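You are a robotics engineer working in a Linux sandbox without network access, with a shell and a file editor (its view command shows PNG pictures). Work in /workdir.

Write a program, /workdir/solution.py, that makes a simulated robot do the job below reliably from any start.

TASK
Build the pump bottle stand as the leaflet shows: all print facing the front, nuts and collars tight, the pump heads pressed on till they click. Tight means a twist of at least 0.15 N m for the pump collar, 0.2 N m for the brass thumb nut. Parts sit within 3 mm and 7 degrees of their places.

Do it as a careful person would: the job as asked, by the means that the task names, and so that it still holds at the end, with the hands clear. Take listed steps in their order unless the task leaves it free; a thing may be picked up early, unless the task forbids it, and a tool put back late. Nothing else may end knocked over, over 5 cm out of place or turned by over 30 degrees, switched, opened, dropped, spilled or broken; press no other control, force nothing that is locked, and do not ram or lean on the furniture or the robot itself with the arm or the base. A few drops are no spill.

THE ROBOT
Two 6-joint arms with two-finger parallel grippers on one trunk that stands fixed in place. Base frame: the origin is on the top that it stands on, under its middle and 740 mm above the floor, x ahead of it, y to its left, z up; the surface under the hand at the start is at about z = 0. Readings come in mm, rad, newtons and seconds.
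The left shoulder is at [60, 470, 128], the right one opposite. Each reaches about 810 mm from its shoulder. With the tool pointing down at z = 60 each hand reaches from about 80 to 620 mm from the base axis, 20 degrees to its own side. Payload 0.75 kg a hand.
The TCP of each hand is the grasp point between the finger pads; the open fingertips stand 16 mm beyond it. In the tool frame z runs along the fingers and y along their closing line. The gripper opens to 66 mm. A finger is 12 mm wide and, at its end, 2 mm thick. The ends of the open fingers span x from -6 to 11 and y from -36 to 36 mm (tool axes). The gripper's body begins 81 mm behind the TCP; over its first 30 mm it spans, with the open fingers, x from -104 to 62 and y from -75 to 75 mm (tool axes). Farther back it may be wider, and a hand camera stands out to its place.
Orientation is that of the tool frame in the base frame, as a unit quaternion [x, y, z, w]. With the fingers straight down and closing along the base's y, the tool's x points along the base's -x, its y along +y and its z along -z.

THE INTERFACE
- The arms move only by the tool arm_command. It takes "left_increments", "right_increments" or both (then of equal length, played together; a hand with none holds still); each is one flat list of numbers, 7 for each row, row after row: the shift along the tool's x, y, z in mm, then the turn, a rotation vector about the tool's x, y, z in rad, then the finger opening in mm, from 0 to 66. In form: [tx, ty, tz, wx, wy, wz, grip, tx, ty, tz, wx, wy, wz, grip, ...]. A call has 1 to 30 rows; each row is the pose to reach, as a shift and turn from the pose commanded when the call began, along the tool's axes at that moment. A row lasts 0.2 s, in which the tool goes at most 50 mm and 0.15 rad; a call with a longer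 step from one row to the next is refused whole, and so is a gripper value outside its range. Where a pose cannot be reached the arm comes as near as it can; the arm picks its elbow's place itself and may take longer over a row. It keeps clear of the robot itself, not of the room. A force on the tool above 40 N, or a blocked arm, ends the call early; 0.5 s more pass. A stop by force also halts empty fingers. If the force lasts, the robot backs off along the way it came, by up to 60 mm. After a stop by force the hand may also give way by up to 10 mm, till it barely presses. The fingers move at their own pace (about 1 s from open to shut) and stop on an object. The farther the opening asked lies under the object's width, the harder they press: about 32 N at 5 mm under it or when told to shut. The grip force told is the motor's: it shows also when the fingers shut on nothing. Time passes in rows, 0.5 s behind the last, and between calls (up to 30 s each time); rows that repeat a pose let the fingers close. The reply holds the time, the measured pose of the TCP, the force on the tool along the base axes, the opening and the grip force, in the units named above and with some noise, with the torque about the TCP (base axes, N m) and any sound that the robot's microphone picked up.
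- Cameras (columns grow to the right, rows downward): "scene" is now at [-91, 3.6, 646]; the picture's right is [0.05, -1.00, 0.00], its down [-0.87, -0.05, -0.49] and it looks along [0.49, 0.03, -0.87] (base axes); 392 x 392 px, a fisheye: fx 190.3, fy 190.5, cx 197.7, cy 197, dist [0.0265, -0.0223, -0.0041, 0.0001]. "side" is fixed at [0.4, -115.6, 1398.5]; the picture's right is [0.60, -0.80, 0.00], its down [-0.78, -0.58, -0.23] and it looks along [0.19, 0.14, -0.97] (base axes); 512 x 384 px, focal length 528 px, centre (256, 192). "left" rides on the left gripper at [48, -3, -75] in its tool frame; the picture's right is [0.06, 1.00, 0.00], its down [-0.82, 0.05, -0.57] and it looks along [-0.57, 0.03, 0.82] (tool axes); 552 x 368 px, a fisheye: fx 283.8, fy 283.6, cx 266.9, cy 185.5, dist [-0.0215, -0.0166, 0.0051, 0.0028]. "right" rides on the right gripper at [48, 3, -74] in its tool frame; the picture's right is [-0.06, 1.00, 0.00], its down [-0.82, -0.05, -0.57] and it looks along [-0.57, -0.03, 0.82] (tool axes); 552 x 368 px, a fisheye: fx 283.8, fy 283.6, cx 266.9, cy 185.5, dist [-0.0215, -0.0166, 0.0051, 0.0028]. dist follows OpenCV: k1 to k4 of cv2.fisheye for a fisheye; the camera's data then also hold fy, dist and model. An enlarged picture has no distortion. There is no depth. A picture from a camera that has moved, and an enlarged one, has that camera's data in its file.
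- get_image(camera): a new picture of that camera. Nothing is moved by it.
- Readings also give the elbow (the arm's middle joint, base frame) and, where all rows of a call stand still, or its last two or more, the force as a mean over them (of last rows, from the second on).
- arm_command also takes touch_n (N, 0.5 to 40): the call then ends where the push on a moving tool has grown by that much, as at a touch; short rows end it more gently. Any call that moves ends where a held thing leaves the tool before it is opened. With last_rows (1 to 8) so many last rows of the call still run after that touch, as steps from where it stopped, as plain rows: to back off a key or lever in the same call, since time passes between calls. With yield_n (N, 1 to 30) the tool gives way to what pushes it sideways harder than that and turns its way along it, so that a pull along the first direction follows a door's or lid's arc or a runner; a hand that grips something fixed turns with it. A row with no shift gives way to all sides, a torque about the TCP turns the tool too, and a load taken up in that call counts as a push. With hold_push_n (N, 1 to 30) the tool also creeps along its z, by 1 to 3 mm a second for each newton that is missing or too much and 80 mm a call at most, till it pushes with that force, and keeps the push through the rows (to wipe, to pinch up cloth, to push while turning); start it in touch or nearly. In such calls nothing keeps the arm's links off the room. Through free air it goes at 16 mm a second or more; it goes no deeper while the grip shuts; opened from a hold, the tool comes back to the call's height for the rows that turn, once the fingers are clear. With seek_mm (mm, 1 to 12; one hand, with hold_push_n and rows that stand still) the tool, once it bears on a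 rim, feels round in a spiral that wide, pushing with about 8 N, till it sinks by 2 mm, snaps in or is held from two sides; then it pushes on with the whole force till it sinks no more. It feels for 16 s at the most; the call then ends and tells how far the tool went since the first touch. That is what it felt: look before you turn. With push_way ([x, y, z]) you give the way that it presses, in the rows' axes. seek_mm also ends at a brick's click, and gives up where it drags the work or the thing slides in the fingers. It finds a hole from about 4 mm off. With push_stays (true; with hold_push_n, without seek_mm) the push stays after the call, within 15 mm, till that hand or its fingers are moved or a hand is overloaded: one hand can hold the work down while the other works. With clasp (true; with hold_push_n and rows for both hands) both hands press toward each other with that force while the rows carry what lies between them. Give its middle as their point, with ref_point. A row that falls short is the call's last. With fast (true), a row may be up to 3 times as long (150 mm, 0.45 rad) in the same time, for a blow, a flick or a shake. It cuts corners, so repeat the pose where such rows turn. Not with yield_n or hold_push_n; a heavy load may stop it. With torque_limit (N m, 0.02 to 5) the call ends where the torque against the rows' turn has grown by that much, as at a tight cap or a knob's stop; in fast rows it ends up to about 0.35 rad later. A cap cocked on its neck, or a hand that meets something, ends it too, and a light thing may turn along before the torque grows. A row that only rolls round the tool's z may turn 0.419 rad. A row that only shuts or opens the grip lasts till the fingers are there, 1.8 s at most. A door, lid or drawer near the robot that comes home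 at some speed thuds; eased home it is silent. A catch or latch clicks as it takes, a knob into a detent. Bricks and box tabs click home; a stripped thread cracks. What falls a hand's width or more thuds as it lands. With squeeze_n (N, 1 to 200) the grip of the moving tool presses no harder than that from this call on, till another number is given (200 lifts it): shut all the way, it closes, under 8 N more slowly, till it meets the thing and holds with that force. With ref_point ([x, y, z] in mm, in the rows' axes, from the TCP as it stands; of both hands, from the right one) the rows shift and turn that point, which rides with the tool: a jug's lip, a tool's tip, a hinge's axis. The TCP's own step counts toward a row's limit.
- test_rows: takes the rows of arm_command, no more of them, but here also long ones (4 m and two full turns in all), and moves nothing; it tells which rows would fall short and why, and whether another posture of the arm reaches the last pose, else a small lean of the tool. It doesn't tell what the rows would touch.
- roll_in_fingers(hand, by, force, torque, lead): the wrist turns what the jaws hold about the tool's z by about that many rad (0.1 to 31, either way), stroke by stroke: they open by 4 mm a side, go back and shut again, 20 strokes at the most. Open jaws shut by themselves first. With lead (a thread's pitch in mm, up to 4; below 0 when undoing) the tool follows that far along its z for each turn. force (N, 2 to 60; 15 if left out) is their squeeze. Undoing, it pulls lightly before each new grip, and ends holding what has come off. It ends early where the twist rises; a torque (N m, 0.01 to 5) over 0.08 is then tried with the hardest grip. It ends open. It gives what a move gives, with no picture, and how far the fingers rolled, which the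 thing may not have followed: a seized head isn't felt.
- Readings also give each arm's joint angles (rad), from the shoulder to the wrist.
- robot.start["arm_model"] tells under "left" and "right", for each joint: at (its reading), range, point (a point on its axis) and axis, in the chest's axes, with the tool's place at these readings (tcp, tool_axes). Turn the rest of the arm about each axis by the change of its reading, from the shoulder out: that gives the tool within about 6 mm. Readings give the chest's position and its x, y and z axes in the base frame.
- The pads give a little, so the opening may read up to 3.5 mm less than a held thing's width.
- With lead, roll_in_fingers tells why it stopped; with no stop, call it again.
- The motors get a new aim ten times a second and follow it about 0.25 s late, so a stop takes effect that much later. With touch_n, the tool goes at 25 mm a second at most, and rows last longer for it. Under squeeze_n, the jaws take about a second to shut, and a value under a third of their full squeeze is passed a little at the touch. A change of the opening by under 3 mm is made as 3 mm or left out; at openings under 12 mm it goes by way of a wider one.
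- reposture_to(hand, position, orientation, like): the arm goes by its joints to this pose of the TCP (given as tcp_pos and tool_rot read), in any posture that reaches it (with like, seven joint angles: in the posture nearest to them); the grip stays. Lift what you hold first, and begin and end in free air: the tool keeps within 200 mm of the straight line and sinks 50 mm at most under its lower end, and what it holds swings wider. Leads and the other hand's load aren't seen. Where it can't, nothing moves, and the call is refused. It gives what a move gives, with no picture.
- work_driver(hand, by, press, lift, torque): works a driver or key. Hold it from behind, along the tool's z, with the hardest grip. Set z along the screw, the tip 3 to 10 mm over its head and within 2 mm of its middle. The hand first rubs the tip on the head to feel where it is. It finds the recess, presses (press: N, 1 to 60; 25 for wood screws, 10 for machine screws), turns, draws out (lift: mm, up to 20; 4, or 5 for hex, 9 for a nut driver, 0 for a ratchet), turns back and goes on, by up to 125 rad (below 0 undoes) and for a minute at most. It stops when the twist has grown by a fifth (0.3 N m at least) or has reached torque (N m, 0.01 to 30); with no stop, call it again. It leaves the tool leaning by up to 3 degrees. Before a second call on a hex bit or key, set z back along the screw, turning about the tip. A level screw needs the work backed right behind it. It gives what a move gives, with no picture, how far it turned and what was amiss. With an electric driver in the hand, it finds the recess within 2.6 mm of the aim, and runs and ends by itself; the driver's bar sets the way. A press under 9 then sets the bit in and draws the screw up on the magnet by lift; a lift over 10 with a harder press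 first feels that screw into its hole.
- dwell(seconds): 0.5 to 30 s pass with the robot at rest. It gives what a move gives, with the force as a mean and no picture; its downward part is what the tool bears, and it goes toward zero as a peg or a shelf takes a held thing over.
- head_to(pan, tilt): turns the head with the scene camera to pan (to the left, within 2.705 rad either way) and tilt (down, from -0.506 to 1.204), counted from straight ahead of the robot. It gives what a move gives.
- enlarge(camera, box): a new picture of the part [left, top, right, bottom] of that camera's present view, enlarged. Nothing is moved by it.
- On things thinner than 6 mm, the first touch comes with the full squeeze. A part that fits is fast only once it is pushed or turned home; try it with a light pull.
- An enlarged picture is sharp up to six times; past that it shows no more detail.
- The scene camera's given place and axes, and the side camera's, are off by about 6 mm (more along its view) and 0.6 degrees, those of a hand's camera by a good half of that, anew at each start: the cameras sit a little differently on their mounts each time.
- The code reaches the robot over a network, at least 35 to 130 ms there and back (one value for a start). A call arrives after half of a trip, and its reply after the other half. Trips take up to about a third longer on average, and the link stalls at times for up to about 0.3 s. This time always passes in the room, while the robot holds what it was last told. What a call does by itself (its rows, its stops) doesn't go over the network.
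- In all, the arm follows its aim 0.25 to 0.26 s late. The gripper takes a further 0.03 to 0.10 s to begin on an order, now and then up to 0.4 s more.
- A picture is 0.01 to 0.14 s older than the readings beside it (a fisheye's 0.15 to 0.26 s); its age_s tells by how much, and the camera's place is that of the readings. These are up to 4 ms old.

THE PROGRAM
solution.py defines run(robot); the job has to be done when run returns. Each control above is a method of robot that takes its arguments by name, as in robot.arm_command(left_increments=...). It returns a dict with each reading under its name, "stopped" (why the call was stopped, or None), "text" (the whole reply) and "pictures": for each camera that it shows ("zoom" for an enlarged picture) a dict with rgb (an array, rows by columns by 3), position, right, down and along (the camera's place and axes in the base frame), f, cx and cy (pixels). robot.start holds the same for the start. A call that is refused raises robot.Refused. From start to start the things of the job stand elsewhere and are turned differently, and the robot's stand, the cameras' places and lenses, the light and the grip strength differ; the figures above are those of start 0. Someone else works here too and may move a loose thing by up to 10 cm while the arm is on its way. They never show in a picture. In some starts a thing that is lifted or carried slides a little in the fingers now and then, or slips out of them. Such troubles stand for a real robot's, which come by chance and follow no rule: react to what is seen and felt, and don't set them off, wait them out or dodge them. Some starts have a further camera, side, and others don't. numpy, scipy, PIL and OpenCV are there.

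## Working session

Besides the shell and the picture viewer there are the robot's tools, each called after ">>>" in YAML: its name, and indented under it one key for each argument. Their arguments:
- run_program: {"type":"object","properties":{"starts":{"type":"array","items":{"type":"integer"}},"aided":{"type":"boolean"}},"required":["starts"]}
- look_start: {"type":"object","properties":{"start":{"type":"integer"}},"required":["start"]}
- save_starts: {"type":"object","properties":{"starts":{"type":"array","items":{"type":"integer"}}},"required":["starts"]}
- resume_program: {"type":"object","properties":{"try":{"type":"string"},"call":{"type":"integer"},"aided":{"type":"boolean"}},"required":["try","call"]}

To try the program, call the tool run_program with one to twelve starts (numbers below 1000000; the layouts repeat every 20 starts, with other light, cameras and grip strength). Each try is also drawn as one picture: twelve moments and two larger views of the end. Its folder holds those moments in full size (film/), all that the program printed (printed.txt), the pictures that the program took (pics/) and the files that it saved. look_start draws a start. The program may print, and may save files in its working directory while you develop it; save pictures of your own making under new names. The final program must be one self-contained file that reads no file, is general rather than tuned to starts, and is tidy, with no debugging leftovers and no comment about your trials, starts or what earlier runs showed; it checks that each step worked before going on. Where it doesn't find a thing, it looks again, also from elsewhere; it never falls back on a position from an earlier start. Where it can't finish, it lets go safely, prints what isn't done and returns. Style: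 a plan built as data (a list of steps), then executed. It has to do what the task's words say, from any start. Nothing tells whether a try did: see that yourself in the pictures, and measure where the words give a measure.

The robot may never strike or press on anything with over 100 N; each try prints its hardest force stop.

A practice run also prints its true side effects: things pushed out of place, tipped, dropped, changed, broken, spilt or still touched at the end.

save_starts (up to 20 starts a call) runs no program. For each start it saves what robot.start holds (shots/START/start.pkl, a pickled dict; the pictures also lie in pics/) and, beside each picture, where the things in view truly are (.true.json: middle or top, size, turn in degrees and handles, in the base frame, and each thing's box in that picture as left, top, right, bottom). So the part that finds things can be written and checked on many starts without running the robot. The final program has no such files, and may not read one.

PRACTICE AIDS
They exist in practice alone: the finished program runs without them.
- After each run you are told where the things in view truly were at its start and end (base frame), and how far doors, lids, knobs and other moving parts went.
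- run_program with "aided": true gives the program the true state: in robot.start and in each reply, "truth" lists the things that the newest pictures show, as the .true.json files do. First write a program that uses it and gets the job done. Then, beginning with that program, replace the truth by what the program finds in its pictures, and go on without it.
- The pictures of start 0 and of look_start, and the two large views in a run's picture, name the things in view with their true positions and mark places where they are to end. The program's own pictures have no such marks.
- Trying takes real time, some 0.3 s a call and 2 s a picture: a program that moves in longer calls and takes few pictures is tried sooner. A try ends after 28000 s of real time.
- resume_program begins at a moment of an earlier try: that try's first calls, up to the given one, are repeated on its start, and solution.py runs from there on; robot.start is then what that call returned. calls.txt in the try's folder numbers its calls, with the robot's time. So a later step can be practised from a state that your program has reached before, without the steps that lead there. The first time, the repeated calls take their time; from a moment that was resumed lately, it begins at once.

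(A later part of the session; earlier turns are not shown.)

```bash
cd /workdir; cat src/p1* src/p3*
```

```text
"""Builds the pump bottle stand with two arms.

Things are found by matching the edges of their known shapes against camera pictures.
One Kalman filter holds their poses together with the errors of the arms, so each picture
also calibrates the hand that took it. The job is the list PLAN at the end of this file.
Lengths are in mm, angles in rad, poses are 4 x 4 matrices.
"""
import itertools
import math
from collections import namedtuple

import cv2
import numpy as np
from scipy.linalg import block_diag
from scipy.spatial import ConvexHull
from scipy.spatial.transform import Rotation

X, Y, Z = np.eye(3)
DEG = math.pi / 180


class Trouble(Exception):
    """A step, or one attempt at it, did not work."""


# ---------------------------------------------------------------- geometry

def norm(v):
    return np.linalg.norm(v, axis=-1)


def unit(v):
    return v / np.maximum(norm(v), 1e-12)[..., None]


def wrap(angle, period=2 * math.pi):
    return (angle + period / 2) % period - period / 2


def pose(rotation, place):
    T = np.eye(4)
    T[:3, :3], T[:3, 3] = rotation, place
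    return T


def inv(T):
    return pose(T[:3, :3].T, -T[:3, :3].T @ T[:3, 3])


def apply(T, points):
    return np.asarray(points, float) @ T[:3, :3].T + T[:3, 3]


def turn(vector):
    """The pose that turns by a rotation vector."""
    return pose(cv2.Rodrigues(np.array(vector, float))[0], 0)


def flat(x=0.0, y=0.0, z=0.0, yaw=0.0):
    """A shift with a turn about z."""
    c, s = math.cos(yaw), math.sin(yaw)
    return pose([[c, -s, 0], [s, c, 0], [0, 0, 1]], [x, y, z])


def twist(six):
    return flat(*six[:3]) @ turn(six[3:])


def untwist(T):
    return np.r_[T[:3, 3], Rotation.from_matrix(T[:3, :3]).as_rotvec()]


def yaw_of(T):
    return math.atan2(T[1, 0], T[0, 0])


def tilt_of(T):
    return math.acos(np.clip(T[2, 2], -1, 1))


def downward(x=0.0, y=0.0, z=0.0, yaw=0.0, lean=0.0):
    """A tool pointing down, its camera looking toward yaw; lean swings the fingers that way."""
    return flat(x, y, z, yaw) @ turn((math.pi - lean) * Y)


# ---------------------------------------------------------------- the parts
# Each part has its origin in the middle of its foot (the pump: under its flange), front at -y.

PITCH, POST_X, SLOT_Y = 62.0, 118.0, -38.0
PLATE_TOP, POCKET_TOP, SLOT_TOP, STUD_FOOT, STUD_TOP = 8.0, 22.0, 16.0, 108.0, 124.0
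TRAY_FLOOR, RACK_TOP, FINGER_END = 4.0, 106.0, 16.0
POST = [(0, STUD_TOP, ''), (1.9, STUD_TOP, 'c'), (2.85, STUD_TOP - 1.5, '|'),
        (2.85, STUD_FOOT + 1, ''), (5, STUD_FOOT, '|'), (5, 20, '')]
NUT = [(3.4, 0, ''), (3.4, 21.2, 'c'), (4.2, 22, 'c'), (12.2, 22, 'c'), (12.7, 21.4, 'c|'),
       (12.7, 8.1, 'o'), (7, 8.1, '|'), (7, 0, 'o'), (0, 0, '')]
COLLAR = [(6.95, 14, ''), (6.95, 16.2, 'c'), (7.75, 17, 'c'), (15.45, 17, 'c'),
          (15.9, 16.35, 'c|'), (15.9, 0, 'c'), (12.6, 0, 'c'), (0, 0, '')]
PUMP = [(0, 32.3, ''), (2.5, 32.3, 'c'), (3, 31.8, 'o|'), (3, 20.2, ''), (6.5, 20.2, 'c|'),
        (6.5, 2, ''), (12, 2, 'c|'), (12, 0, 'o'), (7.4, 0, '|'), (7.4, -25, ''), (2, -35, '|'),
        (2, -100, 'o'), (0, -100.5, '')]
HEAD = [(0, 25, ''), (11, 25, 'c'), (12.5, 23.5, 'c|'), (12.5, 14.4, 'o'), (8, 14.4, '|'),
        (8, 0, 'o'), (0, 0, '')]
NECK = [(8.45, 100, ''), (8.45, 121, 'c'), (9.45, 122, ''), (11.7, 122, ''), (12, 121.7, 'o|'),
        (12, 100, '')]


def grid(*axes):
    return np.array(list(itertools.product(*axes)), float)


def round_shape(profile, step=1.5):
    shape = Shape(step)
    shape.lathe(profile)
    return shape


def stand_shape():
    shape = Shape(step=4)
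    shape.rim(PLATE_TOP * Z, 128.7, 47.0, cut=2)
    shape.box([-130, -48, 0], [130, 48, PLATE_TOP])
    for x in (-PITCH, 0, PITCH):
        for y, a, b, top in ((0, 25.6, 25.6, POCKET_TOP), (SLOT_Y, 26.5, 5.5, SLOT_TOP)):
            shape.rim(np.array([x, y, top]), a, b, cut=2, crease=False, tone=-1)
            for side in (1, -1):
                shape.box([x - a, y + side * b, 8], [x + a, y + side * (b - 3), top - 1])
                shape.box([x + side * a, y - b, 8], [x + side * (a - 3), y + b, top - 1])
        shape.rim(np.array([x, 0, POCKET_TOP - 1.3]), 22.55, 22.55, out=-1, cut=3, crease=False,
                  tone=-1)
    for x in (-POST_X, POST_X):
        shape.lathe(POST, at=(x, 0))
    return shape


def sign_shape():
    shape = Shape(step=1.5)
    shape.block([-23, -2, 0], [23, 2, 26], 0.4)
    return shape


def bottle_shape():
    shape = Shape(step=3)
    shape.block([-22, -22, 0], [22, 22, 100], 4.7, crease=False)
    shape.step = 1.5
    shape.lathe(NECK)
    return shape


def bar_shape():
    shape = Shape(step=4)
    shape.block([-128, -19, 0], [128, 19, 5])
    shape.step, shape.solids, hole = 2.5, [], 13.3
    for x, r in ((-POST_X, 4.45), (-PITCH, hole), (0, hole), (PITCH, hole), (POST_X, 4.45)):
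        shape.lathe([(r, 0, ''), (r, 5, 'c'), (r + 1, 5, '')], at=(x, 0))
    for side in (1, -1):
        shape.box([-128, side * hole, 0], [128, side * 19, 5])
        shape.box([side * (PITCH + hole), -19, 0], [side * 128, 19, 5])
        shape.box([side * hole, -19, 0], [side * (PITCH - hole), 19, 5])
    corner = [(a * hole, b * hole, z) for a, b in ((1, 1), (1, 0.41), (0.41, 1)) for z in (0, 5)]
    for x, yaw in grid((-PITCH, 0, PITCH), (0, 90, 180, 270)):
        shape.solid(apply(flat(x, yaw=yaw * DEG), corner))
    return shape


def head_shape():
    shape = round_shape(HEAD)
    shape.block([-4, -34, 17], [4, -8, 24], 1.7, crease=False)
    return shape


def rack_shape():
    shape = Shape(step=4)
    shape.block([-99.5, -15, RACK_TOP - 3], [99.5, 15, RACK_TOP], crease=False)
    for x in (-97.5, 97.5):
        shape.block([x - 2, -15, TRAY_FLOOR], [x + 2, 15, RACK_TOP - 3], crease=False)
    return shape


def finger_edges(opening):
    """The outline of the finger ends, in the tool's frame."""
    shape = Shape(step=1.5)
    for side in (1, -1):
        y = side * (opening / 2 - 0.18)
        near, far = np.array([8.46, y, 15.74]), np.array([-1.64, y, 15.74])
        back = near + 1.7 * side * Y
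        shape.line(near, far, Z, -side * Y, tone=-1)
        shape.line(far, far + 30 * np.array([-0.36, 0.10 * side, -1]), -X, -side * Y, tone=-1)
        shape.line(near, back, Z, X, tone=-1)
        shape.line(back, back + 35 * np.array([0.19, 0.47 * side, -1]), X, side * Y, tone=-1)
    return shape


def finger_solids(opening):
    """What the fingers hide, in the tool's frame."""
    shape = Shape()
    wedge = np.vstack([grid((-1.6, 8.5), (0, 1.7), [FINGER_END]),
                       grid((-22, 19), (5.5, 28), [-40])])
    for side, corners in itertools.product((1, -1), (wedge, grid((-30, 27), (7, 45), (-75, -36)))):
        shape.solid((corners + opening / 2 * Y) * [1, side, 1])
    return shape


def finger_points(opening):
    """Points on the fingers, in the tool's frame."""
    back = np.arange(0, 90, 4.0)[:, None, None]
    ends = grid((-1.6, 3.5, 8.5), (0, 1.7), [FINGER_END])
    slopes = grid((-0.36, 0, 0.19), (0.1, 0.47), [-1])
    finger = (ends + back * slopes).reshape(-1, 3) + opening / 2 * Y
    return np.vstack([finger, finger * [1, -1, 1]])


GRIPPER_FACE = grid(np.linspace(-104, 62, 22), np.linspace(-75, 75, 20), [-81])
GRIPPER_SIDES = np.vstack([grid(xs, ys, range(-96, -250, -15)) for xs, ys in (
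    ((-104, 62), range(-75, 76, 15)), (range(-89, 62, 15), (-75, 75)))])


class Kind:
    """A part's shape, the turn after which that repeats (0: round), points inside it at which
    its colour shows, rows of points over its lettering, and the tilts and spins (degrees) in
    which it comes to lie when it falls over."""

    def __init__(self, shape, period, core, lettering=None, falls=()):
        self.shape, self.period, self.core, self.lettering = shape, period, core, lettering
        self.middle = core.mean(0)
        self.falls = [self.resting(tilt, spin) for tilt, spin in falls]

    def resting(self, tilt, spin=0):
        """The pose in which it lies in the tray or on the table, its middle over the origin."""
        T = turn(tilt * DEG * X) @ flat(yaw=spin * DEG)
        return flat(*-apply(T, self.middle)[:2], TRAY_FLOOR / 2 - self.shape.lowest(T)) @ T


def rows(half, y, low, high):
    heights, along = np.arange(low, high, 1.0), np.arange(-half, half, 0.4)
    return grid(along, [y], heights).reshape(len(along), -1, 3).swapaxes(0, 1)


STAND = Kind(stand_shape(), 2 * math.pi,
             np.vstack([grid((-86, -38, -24, 24, 38, 86), (-24, 24), [19]),
                        grid((-78, -46, -16, 16, 46, 78), (-41.5, -35), [14])]))
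RACK = Kind(rack_shape(), math.pi, grid((-92, -42, -28, 28, 42, 92), (-8, 8), [RACK_TOP]))
SIGN = Kind(sign_shape(), math.pi, grid((-19, -10, 0, 10, 19), [0], (12, 23)), rows(16, -2, 12, 22))
BOTTLE = Kind(bottle_shape(), math.pi / 2, grid((-15, 0, 15), (-15, 0, 15), (8, 94)),
              rows(13, -22, 42, 84), [(90, 0)])
BAR = Kind(bar_shape(), math.pi, grid((-105, -85, -31, 31, 85, 105), (-13, 13), [3]))
THUMB_NUT = Kind(round_shape(NUT), 0, 9 * circle(10) + 19 * Z, falls=[(55, 0), (90, 0), (180, 0)])
PUMP_BODY = Kind(round_shape(PUMP), 0, np.vstack([9 * circle(6) + Z, grid([0], [0], (8, 16, 26))]))
PUMP_COLLAR = Kind(round_shape(COLLAR, 2), 0, 12 * circle(10) + 15 * Z, falls=[(90, 0), (180, 0)])
PUMP_HEAD = Kind(head_shape(), 2 * math.pi,
                 np.vstack([7 * circle(6) + 21 * Z, grid([0], (-18, -24, -30), [21])]),
                 falls=[(34, 0), (73, 72), (73, -72), (90, 74), (90, -74), (180, 0)])

# The ranges of hue (degrees), saturation and brightness (1: the picture's bright parts).
COLOURS = {'green': ((85, 170), (0.22, 1), (0.1, 9)), 'purple': ((245, 315), (0.18, 1), (0.1, 9)),
           'orange': ((5, 34), (0.55, 1), (0.2, 9)), 'brass': ((34, 62), (0.45, 1), (0.15, 9)),
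           'white': ((0, 360), (0, 0.24), (0.62, 9)), 'steel': ((0, 360), (0, 0.24), (0.3, 9)),
           'grey': ((0, 360), (0, 0.2), (0.22, 0.7)), 'black': ((0, 360), (0, 1), (0, 0.34)),
           'table': ((25, 75), (0.08, 0.45), (0.5, 9))}
ROOM_TINT = np.array([1.03, 1.0, 0.81])
```

```bash
cd /workdir; cat src/p7*
```

```text
class Arm(Linkage):
    """Moves one arm. Its joints stick, so the aim has to run ahead of where they are to go."""

    STIFFNESS = 1000 * np.array([70.0, 220.0, 200.0, 40.0, 37.0, 10.0])
    LIMITS = np.array([[-3.0, -1.75, 0.12, -3.0, 0.15, -3.0], [3.0, 1.18, 3.05, 3.0, 2.15, 3.0]])
    ROW_MM, ROW_RAD, ROW_ROLL, ROLL = 45.0, 0.135, 0.41, 2.75

    def __init__(self, name, belief, robot):
        super().__init__(name, belief)
        self.robot, self.parking = robot, downward(250, 600 * self.side, 280)
        self.held, self.calibrated, self.heard_click = None, False, False
        self.luck = np.random.default_rng(0)
        self.grip = 66.0
        self.way = np.zeros(6)
        self.sag = np.array([0, 0.022, 0.006, 0, 0, 0])
        self.friction = np.array([0.002, 0.019, 0.006, 0.003, 0.005, 0.003])
        self.note(robot.start)
        self.aim, self.aim_known = self.q, False

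    def note(self, reply):
        """Take this arm's readings from a reply."""
        rotation = Rotation.from_quat(reply[self.name + '_tool_rot']).as_matrix()
        self.q = self.joints_for(pose(rotation, reply[self.name + '_tcp_pos']))
        self.opening = reply[self.name + '_grip_width']
        self.force = np.array(reply[self.name + '_wrist_force'])
        self.heard_click |= any(sound in reply['text'] for sound in ('snap', 'click'))
        self.reply = reply

    @property
    def tool(self):
        return self.true_pose(self.q)

    def can_reach(self, T, margin=12.0):
        span = norm(apply(T, -HAND * Z) - self.shoulder)
        if not 110 < span < norm(UPPER_ARM) + FOREARM - margin:
            return False
        q = self.joints_to_reach(T)
        return bool(np.all((q > self.LIMITS[0] + 0.05) & (q < self.LIMITS[1] - 0.05)))

    def wrist_is_easy(self, T):
        """Whether the wrist at T is well bent, and the forearm not rolled far."""
        q = self.joints_for(T)
        return q[4] > 0.5 and abs(q[3]) < 1.7

    def meets_robot(self, T):
        """Whether the robot's own body is in the way at T, or a little nearer to the shoulder."""
        T = flat(*2 * unit((self.shoulder - T[:3, 3])[:2])) @ T
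        q = self.joints_to_reach(T)
        row = np.r_[untwist(inv(self.pose_for(self.aim)) @ self.pose_for(q)), 60]
        text = self.robot.test_rows(**{self.name + '_increments': row.tolist()})['text']
        return 'no clear posture' in text

    def play(self, aims, grip=None, **options):
        """Send joint aims as rows, with more rows between where a step would be too long."""
        self.grip = self.grip if grip is None else float(np.clip(grip, 0, 66))
        rows, last = [], self.aim
        for aim in np.clip(aims, *self.LIMITS):
            step = untwist(inv(self.pose_for(last)) @ self.pose_for(aim))
            swing = norm(step[3:]) / (self.ROW_RAD if (aim - last)[:5].any() else self.ROW_ROLL)
            count = int(max(norm(step[:3]) / self.ROW_MM, swing)) + 1
            rows += list(np.linspace(last, aim, count + 1)[1:])
            last = aim
        for first in range(0, len(rows), 30):
            chunk, back = rows[first:first + 30], inv(self.pose_for(self.aim))
            numbers = [np.r_[untwist(back @ self.pose_for(q)), self.grip] for q in chunk]
            reply = self.robot.arm_command(
                **{self.name + '_increments': np.ravel(numbers).tolist()}, **options)
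            self.note(reply)
            self.aim = chunk[-1]
            if reply['stopped'] or 'out of reach' in reply['text']:
                self.forget_aim()
                return False
        return True

    def forget_aim(self):
        """After a stop or a move that the robot made by itself, guess where it is aiming."""
        self.aim = self.q - self.lag(self.q)
        self.aim_known, self.way = False, np.zeros(6)

    def restore_aim(self, q):
        """Go to joint angles in free air by an absolute command, so the aim is known again."""
        T = self.pose_for(q)
        like = np.insert(q * [-self.side, 1, 1, -self.side, 1, -self.side], 2, 0)
        try:
            self.note(self.robot.reposture_to(
                hand=self.name, position=T[:3, 3].tolist(), like=like.tolist(),
                orientation=Rotation.from_matrix(T[:3, :3]).as_quat().tolist()))
        except self.robot.Refused:
            return
        self.aim, self.aim_known, self.way = q, True, np.zeros(6)
        if self.reply['stopped']:
            self.forget_aim()

    def load(self, q):
        """The factors by which each joint's sag and friction grow with the arm's reach."""
        reach = norm((self.pose_for(q)[:3, 3] - self.shoulder)[:2])
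        return np.array([1, 0.1 + 0.9 * reach / 480, 1, 1, 1, 1])

    def lag(self, q, way=0.0):
        """How far the joints rest from their aims, by weight and after sliding that way."""
        return (self.sag - way * self.friction) * self.load(q)

    def strain(self):
        """How far the tool is held off the place that it would take in free air."""
        free = self.pose_for(self.aim + self.lag(self.q, self.way))
        return norm((free - self.pose_for(self.q))[:3, 3])

    def lead(self, path, down=False):
        """The aims for a path of joint readings, each joint led by its friction.

        With down, the shoulder and the elbow are led downward whichever way they go.
        """
        aims, passed = [], self.q
        for q in path:
            moved = np.abs(q - passed) > 0.003
            self.way = np.where(moved, np.sign(q - passed), self.way)
            self.way[1:3] = 1 if down else self.way[1:3]
            passed = np.where(moved, q, passed)
            aims.append(q - self.lag(q, self.way))
        return aims

    def follow(self, path, rest=0, free=True, **options):
        """Run through joint readings; in free air, learn from it how the joints lag."""
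        start, aims = self.q, self.lead(path)
        arrived = self.play(aims + aims[-1:] * rest, **options)
        if arrived and free and self.aim_known:
            slid = np.abs(path[-1] - start) > 0.03
            change = 0.06 * slid * np.clip(self.q - path[-1], -0.01, 0.01)
            self.sag, self.friction = self.sag + change, self.friction - change * self.way
        return arrived

    def route(self, poses, pace):
        """Joint readings, row by row, through the poses; the pace is in mm a row.

        The tool goes straight, but by its joints where it has to turn far.
        """
        path, last = [], self.q
        for T in poses:
            q, before = self.joints_to_reach(T), self.true_pose(last)
            step, swing = untwist(inv(before) @ T), np.abs(q - last).max()
            count = math.ceil(max(norm(step[:3]) / pace, swing / 0.11, 0.1))
            for share in np.linspace(0, 1, count + 1)[1:]:
                path.append(self.joints_to_reach(before @ twist(share * step)) if swing < 0.7
                            else last + share * (q - last))
            last = q
        return path

    def travel(self, *poses, pace=25.0, rest=1, **options):
        """Move through free air."""
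        if not self.follow(self.route(poses, pace), rest, **options):
            raise Trouble(f'the {self.name} arm was stopped on its way')

    def lower(self, T, pace=2.5):
        """Go down to T, or lean on what is in the way."""
        aims = self.lead(self.route([T], pace), down=True)
        if not self.play(aims + aims[-1:]):
            raise Trouble(f'the {self.name} arm was stopped on its way down')

    def relax(self):
        """Aim at where the tool is, so that it presses on nothing."""
        self.way = np.zeros(6)
        self.play([self.q - self.lag(self.q)] * 2)

    def push(self, force):
        """The change of aim with which the tool, held up where it is, presses down that hard."""
        heights = [self.pose_for(self.q + step)[2, 3] for step in 1e-4 * np.eye(6)]
        return force * (self.pose_for(self.q)[2, 3] - heights) / 1e-4 / self.STIFFNESS

    def press(self):
        """Push down harder and harder; tells whether a click has been heard."""
        start = self.aim
        for force in range(4, 35, 3):
            if self.heard_click or not self.play([start + self.push(force)] * 3):
                break
        self.relax()
        return self.heard_click

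    def roll_to(self, angle, pace=0.4, push=0.0, rest=0, **options):
        """Turn the wrist, at a pace in rad a row and with a downward push in N."""
        count, aim = math.ceil(abs(angle - self.aim[5]) / pace + 0.01), self.aim + self.push(push)
        aims = list(np.linspace(aim, [*aim[:5], angle], count + 1)[1:])
        return self.play(aims + aims[-1:] * rest, **options)

    @property
    def twist(self):
        """The torque with which the wrist turns clockwise, seen from behind (N m)."""
        return -self.pose_for(self.q)[:3, 2] @ self.reply[self.name + '_wrist_torque']

    def lowest(self, T):
        """The lowest point of the fingers and what they hold, with the tool at T."""
        points = np.array([FINGER_END * Z])
        if self.held:
            points = np.vstack([points, apply(self.held.local, self.held.kind.shape.edges[:, :3])])
        points = apply(T, points)
        return points[points[:, 2].argmin()]

    def within_reach(self, T, margin=12.0):
        """The pose T, leant about its lowest point if it can't be reached otherwise."""
        pivot = self.lowest(T)
        axis = unit(np.cross(pivot - self.shoulder, Z))
        for lean in np.arange(0, 41, 2) * DEG:
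            leant = flat(*pivot) @ turn(lean * axis) @ flat(*-pivot) @ T
            if self.can_reach(leant, margin):
                return leant
        raise Trouble(f'the {self.name} arm can not reach there')

    def raised(self, T, height):
        """The pose over T at which nothing of the hand or its load is under that height."""
        return self.within_reach(flat(z=max(0, height - self.lowest(T)[2])) @ T)

    def sidesteps(self, point, joints):
        """Steps of these joints that shift a point in the tool's frame by 1 mm along x, y and z."""
        here, slopes = self.pose_for(self.q) @ flat(*point), np.zeros((6, 6))
        for joint in joints:
            moved = self.pose_for(self.q + 1e-4 * np.eye(6)[joint]) @ flat(*point)
            slopes[:3, joint] = (moved - here)[:3, 3] / 1e-4
            slopes[3:, joint] = untwist(moved @ inv(here))[3:] / 1e-4 * 30
        return np.linalg.pinv(slopes)[:, :3].T

    def wriggle(self, T, point, radius, swing=0.0, turns=4):
        """Sink to T while a point in the tool's frame circles outward and back, to find a hole.

        Meanwhile the wrist turns to and fro by up to swing.
        """
        share = np.linspace(0, 1, 29)[1:]
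        path = self.q + np.outer(np.minimum(1, 0.4 + share), self.joints_to_reach(T) - self.q)
        angle = 2 * math.pi * (turns * share + self.luck.random())
        size = radius * np.interp(share, [0, 0.8, 1], [0.3, 1, 0])
        sideways = self.sidesteps(point, (0, 3, 4, 5))[:2]
        circles = np.c_[size * np.cos(angle), size * np.sin(angle)] @ sideways
        circles[:, 5] += swing * size / radius * np.sin(0.62 * angle)
        aims = self.lead(path, down=True)
        return self.play([*aims + circles, aims[-1]])

    def settle(self, T, point=(0, 0, 0), side=0.6, height=1.5, angle=0.7 * DEG, tries=12):
        """Nudge the tool till a point in its frame is where it would be with the tool at T."""
        first = self.aim
        for attempt in range(tries):
            miss = apply(T, point) - apply(self.tool, point)
            twisted = norm(untwist(inv(T) @ self.tool)[3:])
            ease = 1 + 0.6 * attempt / tries
            level = abs(miss[2]) < height * ease
            if level and norm(miss[:2]) < side * ease and twisted < angle * ease:
                return True
            if self.strain() > 16:
                self.play([first])
                return False
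            step = self.joints_to_reach(flat(z=-miss[2]) @ T if level else T) - self.q
            kick = np.zeros(6)
            if not level and step[1] * self.way[1] <= 0:
                before, self.way[1] = self.lag(self.q, self.way), np.sign(step[1])
                kick = 0.8 * (before - self.lag(self.q, self.way))
            if not self.play([self.aim + 0.7 * step + kick]):
                raise Trouble(f'the {self.name} arm was stopped while lining up')
        return False

    def set_grip(self, opening, **options):
        self.play([self.aim] * 2, grip=opening, **options)
```

```bash
cd /workdir; sed -n 1,400p src/p9*
```

```text
# ---------------------------------------------------------------- how each part is handled

def grip(height, yaw, lean=0):
    """A tool pose in a part's frame, with the finger ends at that height (angles in degrees)."""
    return downward(0, 0, height, yaw * DEG, lean * DEG) @ flat(z=-FINGER_END)


# store: its height in the tray; seat: its y and z on the stand; entry and floor: how far over
# its seat it meets the stand, and how far down it goes by itself; top: its height; width: its
# width in the fingers; same: the turn after which it looks the same; aside: a shift of the tool
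# that lets the camera see past it.
Handling = namedtuple('Handling', 'store seat entry floor top width same grips aside')

ANY_TURN, NO_TURN = 15 * DEG, 360 * DEG
HANDLING = {
    SIGN: Handling(TRAY_FLOOR, (SLOT_Y, 8), 8, 0.5, 26, 46, NO_TURN,
                   [grip(13, 90, 15), grip(15, 90, 8) @ flat(-4), grip(17, 90) @ flat(-6)], (0, 0)),
    BOTTLE: Handling(TRAY_FLOOR, (0, 8), 14, 1, 122, 24, NO_TURN,
                     [grip(104, yaw) for yaw in (90, 115, 65)], (0, 0)),
    BAR: Handling(15, (0, 109), 20.5, 4, 5, 38, 180 * DEG,
                  [grip(-1, 180), grip(-1, 180, 12)], (0, 45)),
    THUMB_NUT: Handling(TRAY_FLOOR, (0, 113.3), 10.5, 4.5, 22, 25, ANY_TURN,
                        [grip(7, -90)], (-28, 0)),
    PUMP_BODY: Handling(RACK_TOP, (0, 130.5), 100, 1.5, 32, 13, ANY_TURN,
                        [grip(6, -90, 10)], (0, 0)),
    PUMP_COLLAR: Handling(TRAY_FLOOR, (0, 122), 40.5, 4.5, 17, 32, ANY_TURN,
                          [grip(4, -90)], (-28, 0)),
    PUMP_HEAD: Handling(TRAY_FLOOR, (0, 150.5), 12, 6, 25, 25, NO_TURN,
                        [grip(13, yaw, lean) for yaw in (-90, -70, -110) for lean in (-5, 0, 5)],
                        (-28, 0))}


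# The height at which a part that has fallen over is gripped to stand it up.
WAIST = {BOTTLE: 111, THUMB_NUT: 15, PUMP_COLLAR: 12, PUMP_HEAD: 19.5}


def level(side, yaw, height=0.0, tilt=0.0):
    """A doubt about a thing that stands on something."""
    return [side, side, height, tilt, tilt, yaw]


FOUND, NUDGED, SHOVED, MOVED = level(3, 4, 0.3, 0.1), level(1, 1), level(8, 8), level(35, 12)
FOUND_ASTRAY, JUST_GRIPPED = level(3, 4, 2.5, 1), [1.2, 0.4, 1.2, 0.7, 1.5, 1.5]
SLIDES = ([0.4, 0.1, 0.4, 0.2, 0.5, 0.5], [2, 0.3, 2, 0.5, 2, 12], [2, 0.3, 2, 0.5, 12, 2],
          [5, 0.5, 6, 2, 4, 4])
TABLE_VIEWS = [((300, 0, 0), 200), ((330, 300, 0), 210), ((330, -300, 0), 210)]
SEARCH_ORDER = (BOTTLE, BAR, SIGN, PUMP_BODY, RACK, THUMB_NUT, PUMP_HEAD, PUMP_COLLAR)
SEARCH_SPOTS = [(300, 320), (400, 250), (350, 60), (200, 120)]
OTHER_VIEWS = [(0, 0, 0), (-25, 10, 25), (15, -25, 35)]
WORK_X, WORK_Y, WORK_YAW, TURNING_X = 245.0, 8.0, 160 * DEG, 285.0
PLATE_CORNERS = grid((-130, 130), (-48, 48), [0])
LIGHT_GRIP, FULL_GRIP, TWIST = 15, 200, 0.3
BESIDE = 5.0  # A part that is down at its seat's height is either in it or farther off than this.
ATTEMPTS = 6


class Builder:
    """Carries out the steps of the plan."""

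    def __init__(self, robot, plan):
        self.robot, self.plan, self.belief = robot, plan, Belief()
        self.troubles = Trouble, robot.Refused, np.linalg.LinAlgError
        self.arms = {name: Arm(name, self.belief, robot) for name in MOUNTS}
        self.parts = {step.name: Thing(step.name, step.kind, self.belief, step.colour)
                      for step in plan}
        self.stand = self.parts['stand']
        self.rack = Thing('rack', RACK, self.belief, 'grey')
        self.things = [*self.parts.values(), self.rack]
        self.eyes = Eyes(robot, self.belief, self.things)

    def of_kind(self, kind):
        return [part for part in self.parts.values() if part.kind is kind]

    def carry_out(self, step):
        """Try a step till it has worked; tells whether it has."""
        for attempt in range(ATTEMPTS):
            try:
                if attempt:
                    self.recover(step)
                step.action(self, step)
                return True
            except self.troubles as trouble:
                print(f'{step.name}: {trouble}')
        return False

    def finish(self):
        """Put down what is still held and take both hands away."""
        for arm in self.arms.values():
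            for action in (self.withdraw, self.put_back, self.park):
                try:
                    action(arm)
                except self.troubles as trouble:
                    print(f'{arm.name} hand: {trouble}')

    # ------------------------------------------------------------ getting about

    def ceiling(self):
        """A height that clears everything on the table."""
        tops = [thing.points[:, 2].max() for thing in self.parts.values()
                if thing.known and not isinstance(thing.parent, Arm)]
        return max([STUD_TOP + 15] + tops) + 18

    def cruise(self, arm, T, **options):
        """Go up, across over everything, and down to T."""
        height = self.ceiling()
        if arm.lowest(arm.tool)[2] < height - 8:
            arm.travel(arm.raised(arm.tool, height), pace=15)
        above = arm.raised(T, height)
        if not arm.aim_known:
            arm.restore_aim(arm.q - arm.lag(arm.q))
        arm.travel(above, T, **options)

    def park(self, arm):
        if norm((arm.tool - arm.parking)[:3, 3]) > 40:
            self.cruise(arm, arm.parking)

    def take(self, hand):
        """Give the room over the table to one arm."""
        self.park(self.arms['right' if hand == 'left' else 'left'])
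        return self.arms[hand]

    def clearance(self, T, points, but, floor=0.0):
        """How far these points of the tool at T stay from the floor and the other things."""
        points = apply(T, np.vstack(points))
        gaps = [points[:, 2].min() - floor]
        for thing in self.things:
            if thing is not but and thing.known:
                local = apply(inv(thing.T), points)
                gaps += [(local @ planes[:, :3].T + planes[:, 3]).max(1).min()
                         for planes in thing.kind.shape.solids]
        return min(gaps)

    # ------------------------------------------------------------ finding

    def survey(self):
        """Clear the view and look for everything that is neither held nor on the stand."""
        for arm in self.arms.values():
            self.park(arm)
        views = [self.eyes.overview(*where) for where in TABLE_VIEWS]
        untouched = not any(arm.calibrated for arm in self.arms.values())
        loose = [thing for kind in SEARCH_ORDER for thing in self.things
                 if thing.kind is kind and thing.parent in (None, self.rack)]
        for thing in loose:
            thing.lose()
        if not self.stand.known:
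            self.spot(views, self.stand, FOUND)
        for thing in loose:
            self.spot(views, thing, FOUND if untouched else FOUND_ASTRAY)
        for pump in self.of_kind(PUMP_BODY):
            if pump in loose and pump.known and self.rack.known and pump.T[2, 3] > RACK_TOP - 10:
                pump.put(inv(self.rack.T) @ pump.T, FOUND, self.rack)

    def spot(self, views, part, doubt):
        """Search the views for a part, and note where it has its print; tells whether found."""
        store = flat(z=HANDLING[part.kind].store if part.kind in HANDLING else 0)
        view = self.eyes.find(views, part, [store], doubt)
        if view is None and doubt is FOUND_ASTRAY:
            view = self.eyes.find(views, part, part.kind.falls, doubt)
        if view and part.kind.lettering is not None:
            part.printed = np.zeros(round(2 * math.pi / part.kind.period))
            self.eyes.read_print(view, part)
        return view is not None

    def locate(self, part):
        """Find a part whose place is not known: from the head, else with the hands' cameras."""
        if not part.known:
            self.survey()
        if part.known:
            return
        doubt = FOUND if part is self.stand else FOUND_ASTRAY
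        for hand, (x, y) in itertools.product(self.arms, SEARCH_SPOTS):
            arm = self.take(hand)
            place = np.array([x, y * arm.side, 0])
            T = downward(*place[:2], 210, math.atan2(*(place - arm.shoulder)[1::-1]))
            if arm.held is None:
                self.cruise(arm, arm.within_reach(T @ flat(15)), grip=66, rest=2)
                if self.spot([self.eyes.shoot(arm, place + 130 * circle(8))], part, doubt):
                    return
        raise Trouble(f'the {part.name} is not found')

    def calibrate(self, arm):
        """Look at the stand from several sides, which shows the arm's errors."""
        before = self.belief.state
        middle, views, gauged = self.stand.T[:3, 3], [], False
        heading = math.atan2(*(middle - arm.shoulder)[1::-1])
        for swing, z, lean in ((35, 200, 0), (-35, 200, 0), (-105, 190, 0), (-15, 180, 20),
                               (85, 180, 10)):
            T = downward(*middle[:2], z, heading + arm.side * swing * DEG, lean * DEG)
            T = arm.within_reach(flat(*(30 * unit(arm.shoulder - middle))[:2]) @ T @ flat(40))
            self.cruise(arm, T, grip=66, rest=2)
            gauged = gauged or self.eyes.gauge_fingers(arm)
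            views.append(self.eyes.shoot(arm, self.stand.points, 15))
        self.park(arm)
        if not (self.eyes.reconcile(views, self.stand) >= 4
                and self.eyes.measure(self.eyes.overview(*TABLE_VIEWS[0]), self.stand)):
            self.belief.state = before
            raise Trouble('the stand is not where it was seen')
        arm.calibrated = True

    # ------------------------------------------------------------ after trouble

    def recover(self, step):
        """Get the hands clear and find out where the stand and the step's part are now."""
        part = self.parts[step.name]
        for arm in self.arms.values():
            self.withdraw(arm)
            self.park(arm)
        if self.stand.known:
            view = self.eyes.overview(self.stand.T[:3, 3], 250)
            if not self.eyes.measure(view, self.stand, NUDGED, SHOVED, MOVED):
                self.stand.lose()
        self.locate(self.stand)
        if part is self.stand:
            return
        arm = self.arms[step.hand]
        if arm.held and not self.eyes.look(arm, part, *SLIDES, margin=20):
            self.put_back(arm)
        if part.parent is self.stand:
            self.look_over(arm, step)
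        elif arm.held is None:
            part.lose()
            part.astray = True

    def withdraw(self, arm):
        """Stop pressing and open an empty hand; a part that has fallen out counts as lost."""
        arm.relax()
        part = arm.held
        if part and arm.opening < HANDLING[part.kind].width - 6:
            step = next(step for step in self.plan if step.name == part.name)
            if self.offside(step) < 15:
                part.put(self.seat(step), level(1, 3, 3, 2), self.stand)
            else:
                part.lose()
            arm.held = None
        if arm.held is None and arm.grip == 0:
            arm.set_grip(arm.opening + 12, squeeze_n=FULL_GRIP)

    def put_back(self, arm):
        """Set a held part down where it was taken from."""
        part = arm.held
        if part:
            T = part.home @ inv(part.local)
            self.cruise(arm, arm.within_reach(flat(z=HANDLING[part.kind].entry + 10) @ T))
            self.set_down(arm, arm.within_reach(T), 12)

    def set_down(self, arm, T, wider):
        """Lower the held part till it bears on what is under it, and let go."""
        part = arm.held
        arm.travel(flat(z=6) @ T, pace=6)
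        arm.settle(flat(z=6) @ T, side=2, height=2, angle=2 * DEG)
        arm.lower(flat(z=-4) @ T)
        arm.relax()
        arm.set_grip(arm.opening + wider)
        arm.held = None
        part.put(T @ part.local, SHOVED)

    def look_over(self, arm, step):
        """Measure anew a part that is believed to be at its seat; it may turn out to be lost."""
        part, how = self.parts[step.name], HANDLING[step.kind]
        guess = flat(z=max(self.gap(step), 0) / 2) @ self.seat(step)
        part.put(guess, level(0.7, 2, 3, 1.5), self.stand)
        for x, y, rise in OTHER_VIEWS:
            T = self.stand.T @ self.seat(step) @ how.grips[0] @ flat(15 + x, how.aside[1] + y)
            self.cruise(arm, arm.raised(T, part.points[:, 2].max() + 25 + rise), grip=66, rest=2)
            if self.see_on_stand(arm, step):
                return
        part.lose()

    # ------------------------------------------------------------ the stand

    def set_up(self, step):
        """Walk the stand, post by post, to where both arms reach all of it."""
        if not self.stand.known:
            self.eyes.turn_head(0.0, 1.0)
            for arm in self.arms.values():
                arm.restore_aim(arm.joints_for(arm.parking))
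        bar = self.parts['locking bar']
        for thing in (self.stand, bar, self.rack):
            self.locate(thing)
        for hand, arm in self.arms.items():
            if not arm.calibrated:
                self.calibrate(self.take(hand))
        left, right = bar.T[1, 3] - 140, self.rack.T[1, 3] + 125
        goal = flat(WORK_X, np.clip(WORK_Y, right + 100, left - 90), 0, WORK_YAW)
        posts = np.array([-POST_X * X, POST_X * X])
        for _ in range(16):
            T, aim = self.stand.T, goal
            swing = wrap(WORK_YAW - yaw_of(T))
            if abs(swing) > 25 * DEG:
                stride = (35 + 25 * abs(T[0, 0])) * DEG
                yaw = yaw_of(T) + np.clip(swing, -stride, stride)
                across = min(1, 1.5 * abs(math.sin(yaw)))
                aim = flat(TURNING_X, across * (left + right) / 2, 0, yaw)
            drags = []
            for post, place in zip(posts, apply(aim, posts)):
                swept = np.array([apply(P, PLATE_CORNERS)[:, 1] for P in self.towed(post, place)])
                into_trays = max(0, swept.max() - left, right - swept.min())
                way = norm(place - apply(T, post))
                if way > 10:
                    drags.append((way - 5 * into_trays, post, place))
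            if not drags:
                return
            self.drag_post(*max(drags, key=lambda drag: drag[0])[1:])
        raise Trouble('the stand does not get to its place')

    def towed(self, post, place):
        """The poses that the stand goes through when one post is pulled to a place."""
        tail, poses = apply(self.stand.T, -1.1 * post), []
        for point in np.linspace(apply(self.stand.T, post), place, 20):
            ahead = unit(point - tail)
            tail = point - 2.1 * POST_X * ahead
            yaw = math.atan2(*(ahead * np.sign(post[0]))[1::-1])
            poses.append(flat(*point[:2], 0, yaw) @ flat(*-post))
        return poses

    def drag_post(self, post, place):
        """Pull one post to a place, along the jaws' line; the stand swings about its other end."""
        stand, start = self.stand, apply(self.stand.T, post)
        arm = self.take(min(self.arms.values(), key=lambda arm: max(
            norm(point - arm.shoulder) for point in (start, place))).name)
        facing = np.cross(place - start, Z)
        facing *= np.sign(facing @ (X + unit(start - arm.shoulder)))
        hold = grip(46, math.atan2(facing[1], facing[0]) / DEG) @ flat(-3)

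        def over(point, height=0.0):
            return arm.within_reach(flat(*point[:2], height) @ hold)

        self.cruise(arm, over(start, 105), grip=44, rest=2)
        self.see_stand(arm)
        start = apply(stand.T, post)
        arm.travel(over(start, 60), over(start), pace=12)
        arm.settle(over(start), side=1.5, height=5, angle=3 * DEG)
        arm.set_grip(0)
        if arm.opening < 5:
            raise Trouble('the grip on a post failed')
        going = arm.follow(arm.route([over(place, 8)], 10), rest=1, free=False)
        for _ in range(3):
            if going and norm((over(place) - arm.tool)[:2, 3]) > 4:
                going = arm.play([arm.aim + 0.8 * (arm.joints_to_reach(over(place)) - arm.q)] * 2)
        end = place + (arm.tool - over(place))[:3, 3] * [1, 1, 0]
        arm.travel(over(end), free=False)
        arm.set_grip(44)
        stand.put(self.towed(post, end)[-1], level(8, 4))
        arm.travel(over(end, 115), pace=15, rest=2)
        self.see_stand(arm)

    def see_stand(self, arm):
        if not self.eyes.look(arm, self.stand, NUDGED, SHOVED):
            raise Trouble('the stand is not where it was seen')

    # ------------------------------------------------------------ picking up

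    def seat(self, step):
        """Where a part belongs, in the stand's frame."""
        return flat(step.x, *HANDLING[step.kind].seat)

    def choose_grip(self, arm, part, step):
        """A turn of the part's frame and a grip that suit both its place and its seat."""
        how, choices = HANDLING[part.kind], []
        seat = self.stand.T @ self.seat(step)
        hand = finger_points(how.width + 12), GRIPPER_FACE
        front = 0 if part.printed is None else part.printed.argmax() * part.kind.period
        for rank, hold in enumerate(how.grips):
            for angle in front + np.arange(0, 2 * math.pi - 0.01, how.same):
                T = part.T @ flat(yaw=angle) @ hold
                if all(arm.can_reach(flat(z=z) @ P) for P in (T, seat @ hold) for z in (0, 30)):
                    room = min(self.clearance(flat(z=z) @ T, hand, part) for z in (0, 20))
                    roll = abs(arm.joints_for(T)[5])
                    choices.append((rank + 0.3 * roll + max(0, 5 - room), angle, rank))
        for _, angle, rank in sorted(choices):
            if not arm.meets_robot(part.T @ flat(yaw=angle) @ how.grips[rank]):
                return flat(yaw=angle), how.grips[rank]
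        raise Trouble(f'the {part.name} is out of reach')

    def pick(self, arm, part, step):
        how = HANDLING[part.kind]
        for _ in range(5):
            spin, hold = self.choose_grip(arm, part, step)
            clear = how.top - apply(hold, FINGER_END * Z)[2]
            T = arm.within_reach(flat(z=clear + 40) @ part.T @ spin @ hold @ flat(18))
            self.cruise(arm, T, grip=min(66, how.width + 20), rest=2)
            view = self.eyes.look(arm, part, NUDGED, SHOVED, margin=15)
            if not view:
                raise Trouble(f'the {part.name} is not where it was seen')
            if part.printed is None:
                break
            front, before = part.printed.argmax(), part.printed.max()
            self.eyes.read_print(view, part)
            if part.printed[front] > before + 0.3:
                part.printed = np.roll(part.printed, -front)
                part.base, spin = part.base @ spin, flat()
                break
            part.printed[front] = min(part.printed[front], before - 0.5)
        else:
            raise Trouble(f'no print is seen on the {part.name}')
        self.grasp(arm, part, spin, hold, clear + 8, Z)

    def grasp(self, arm, part, spin, hold, distance, way):
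```

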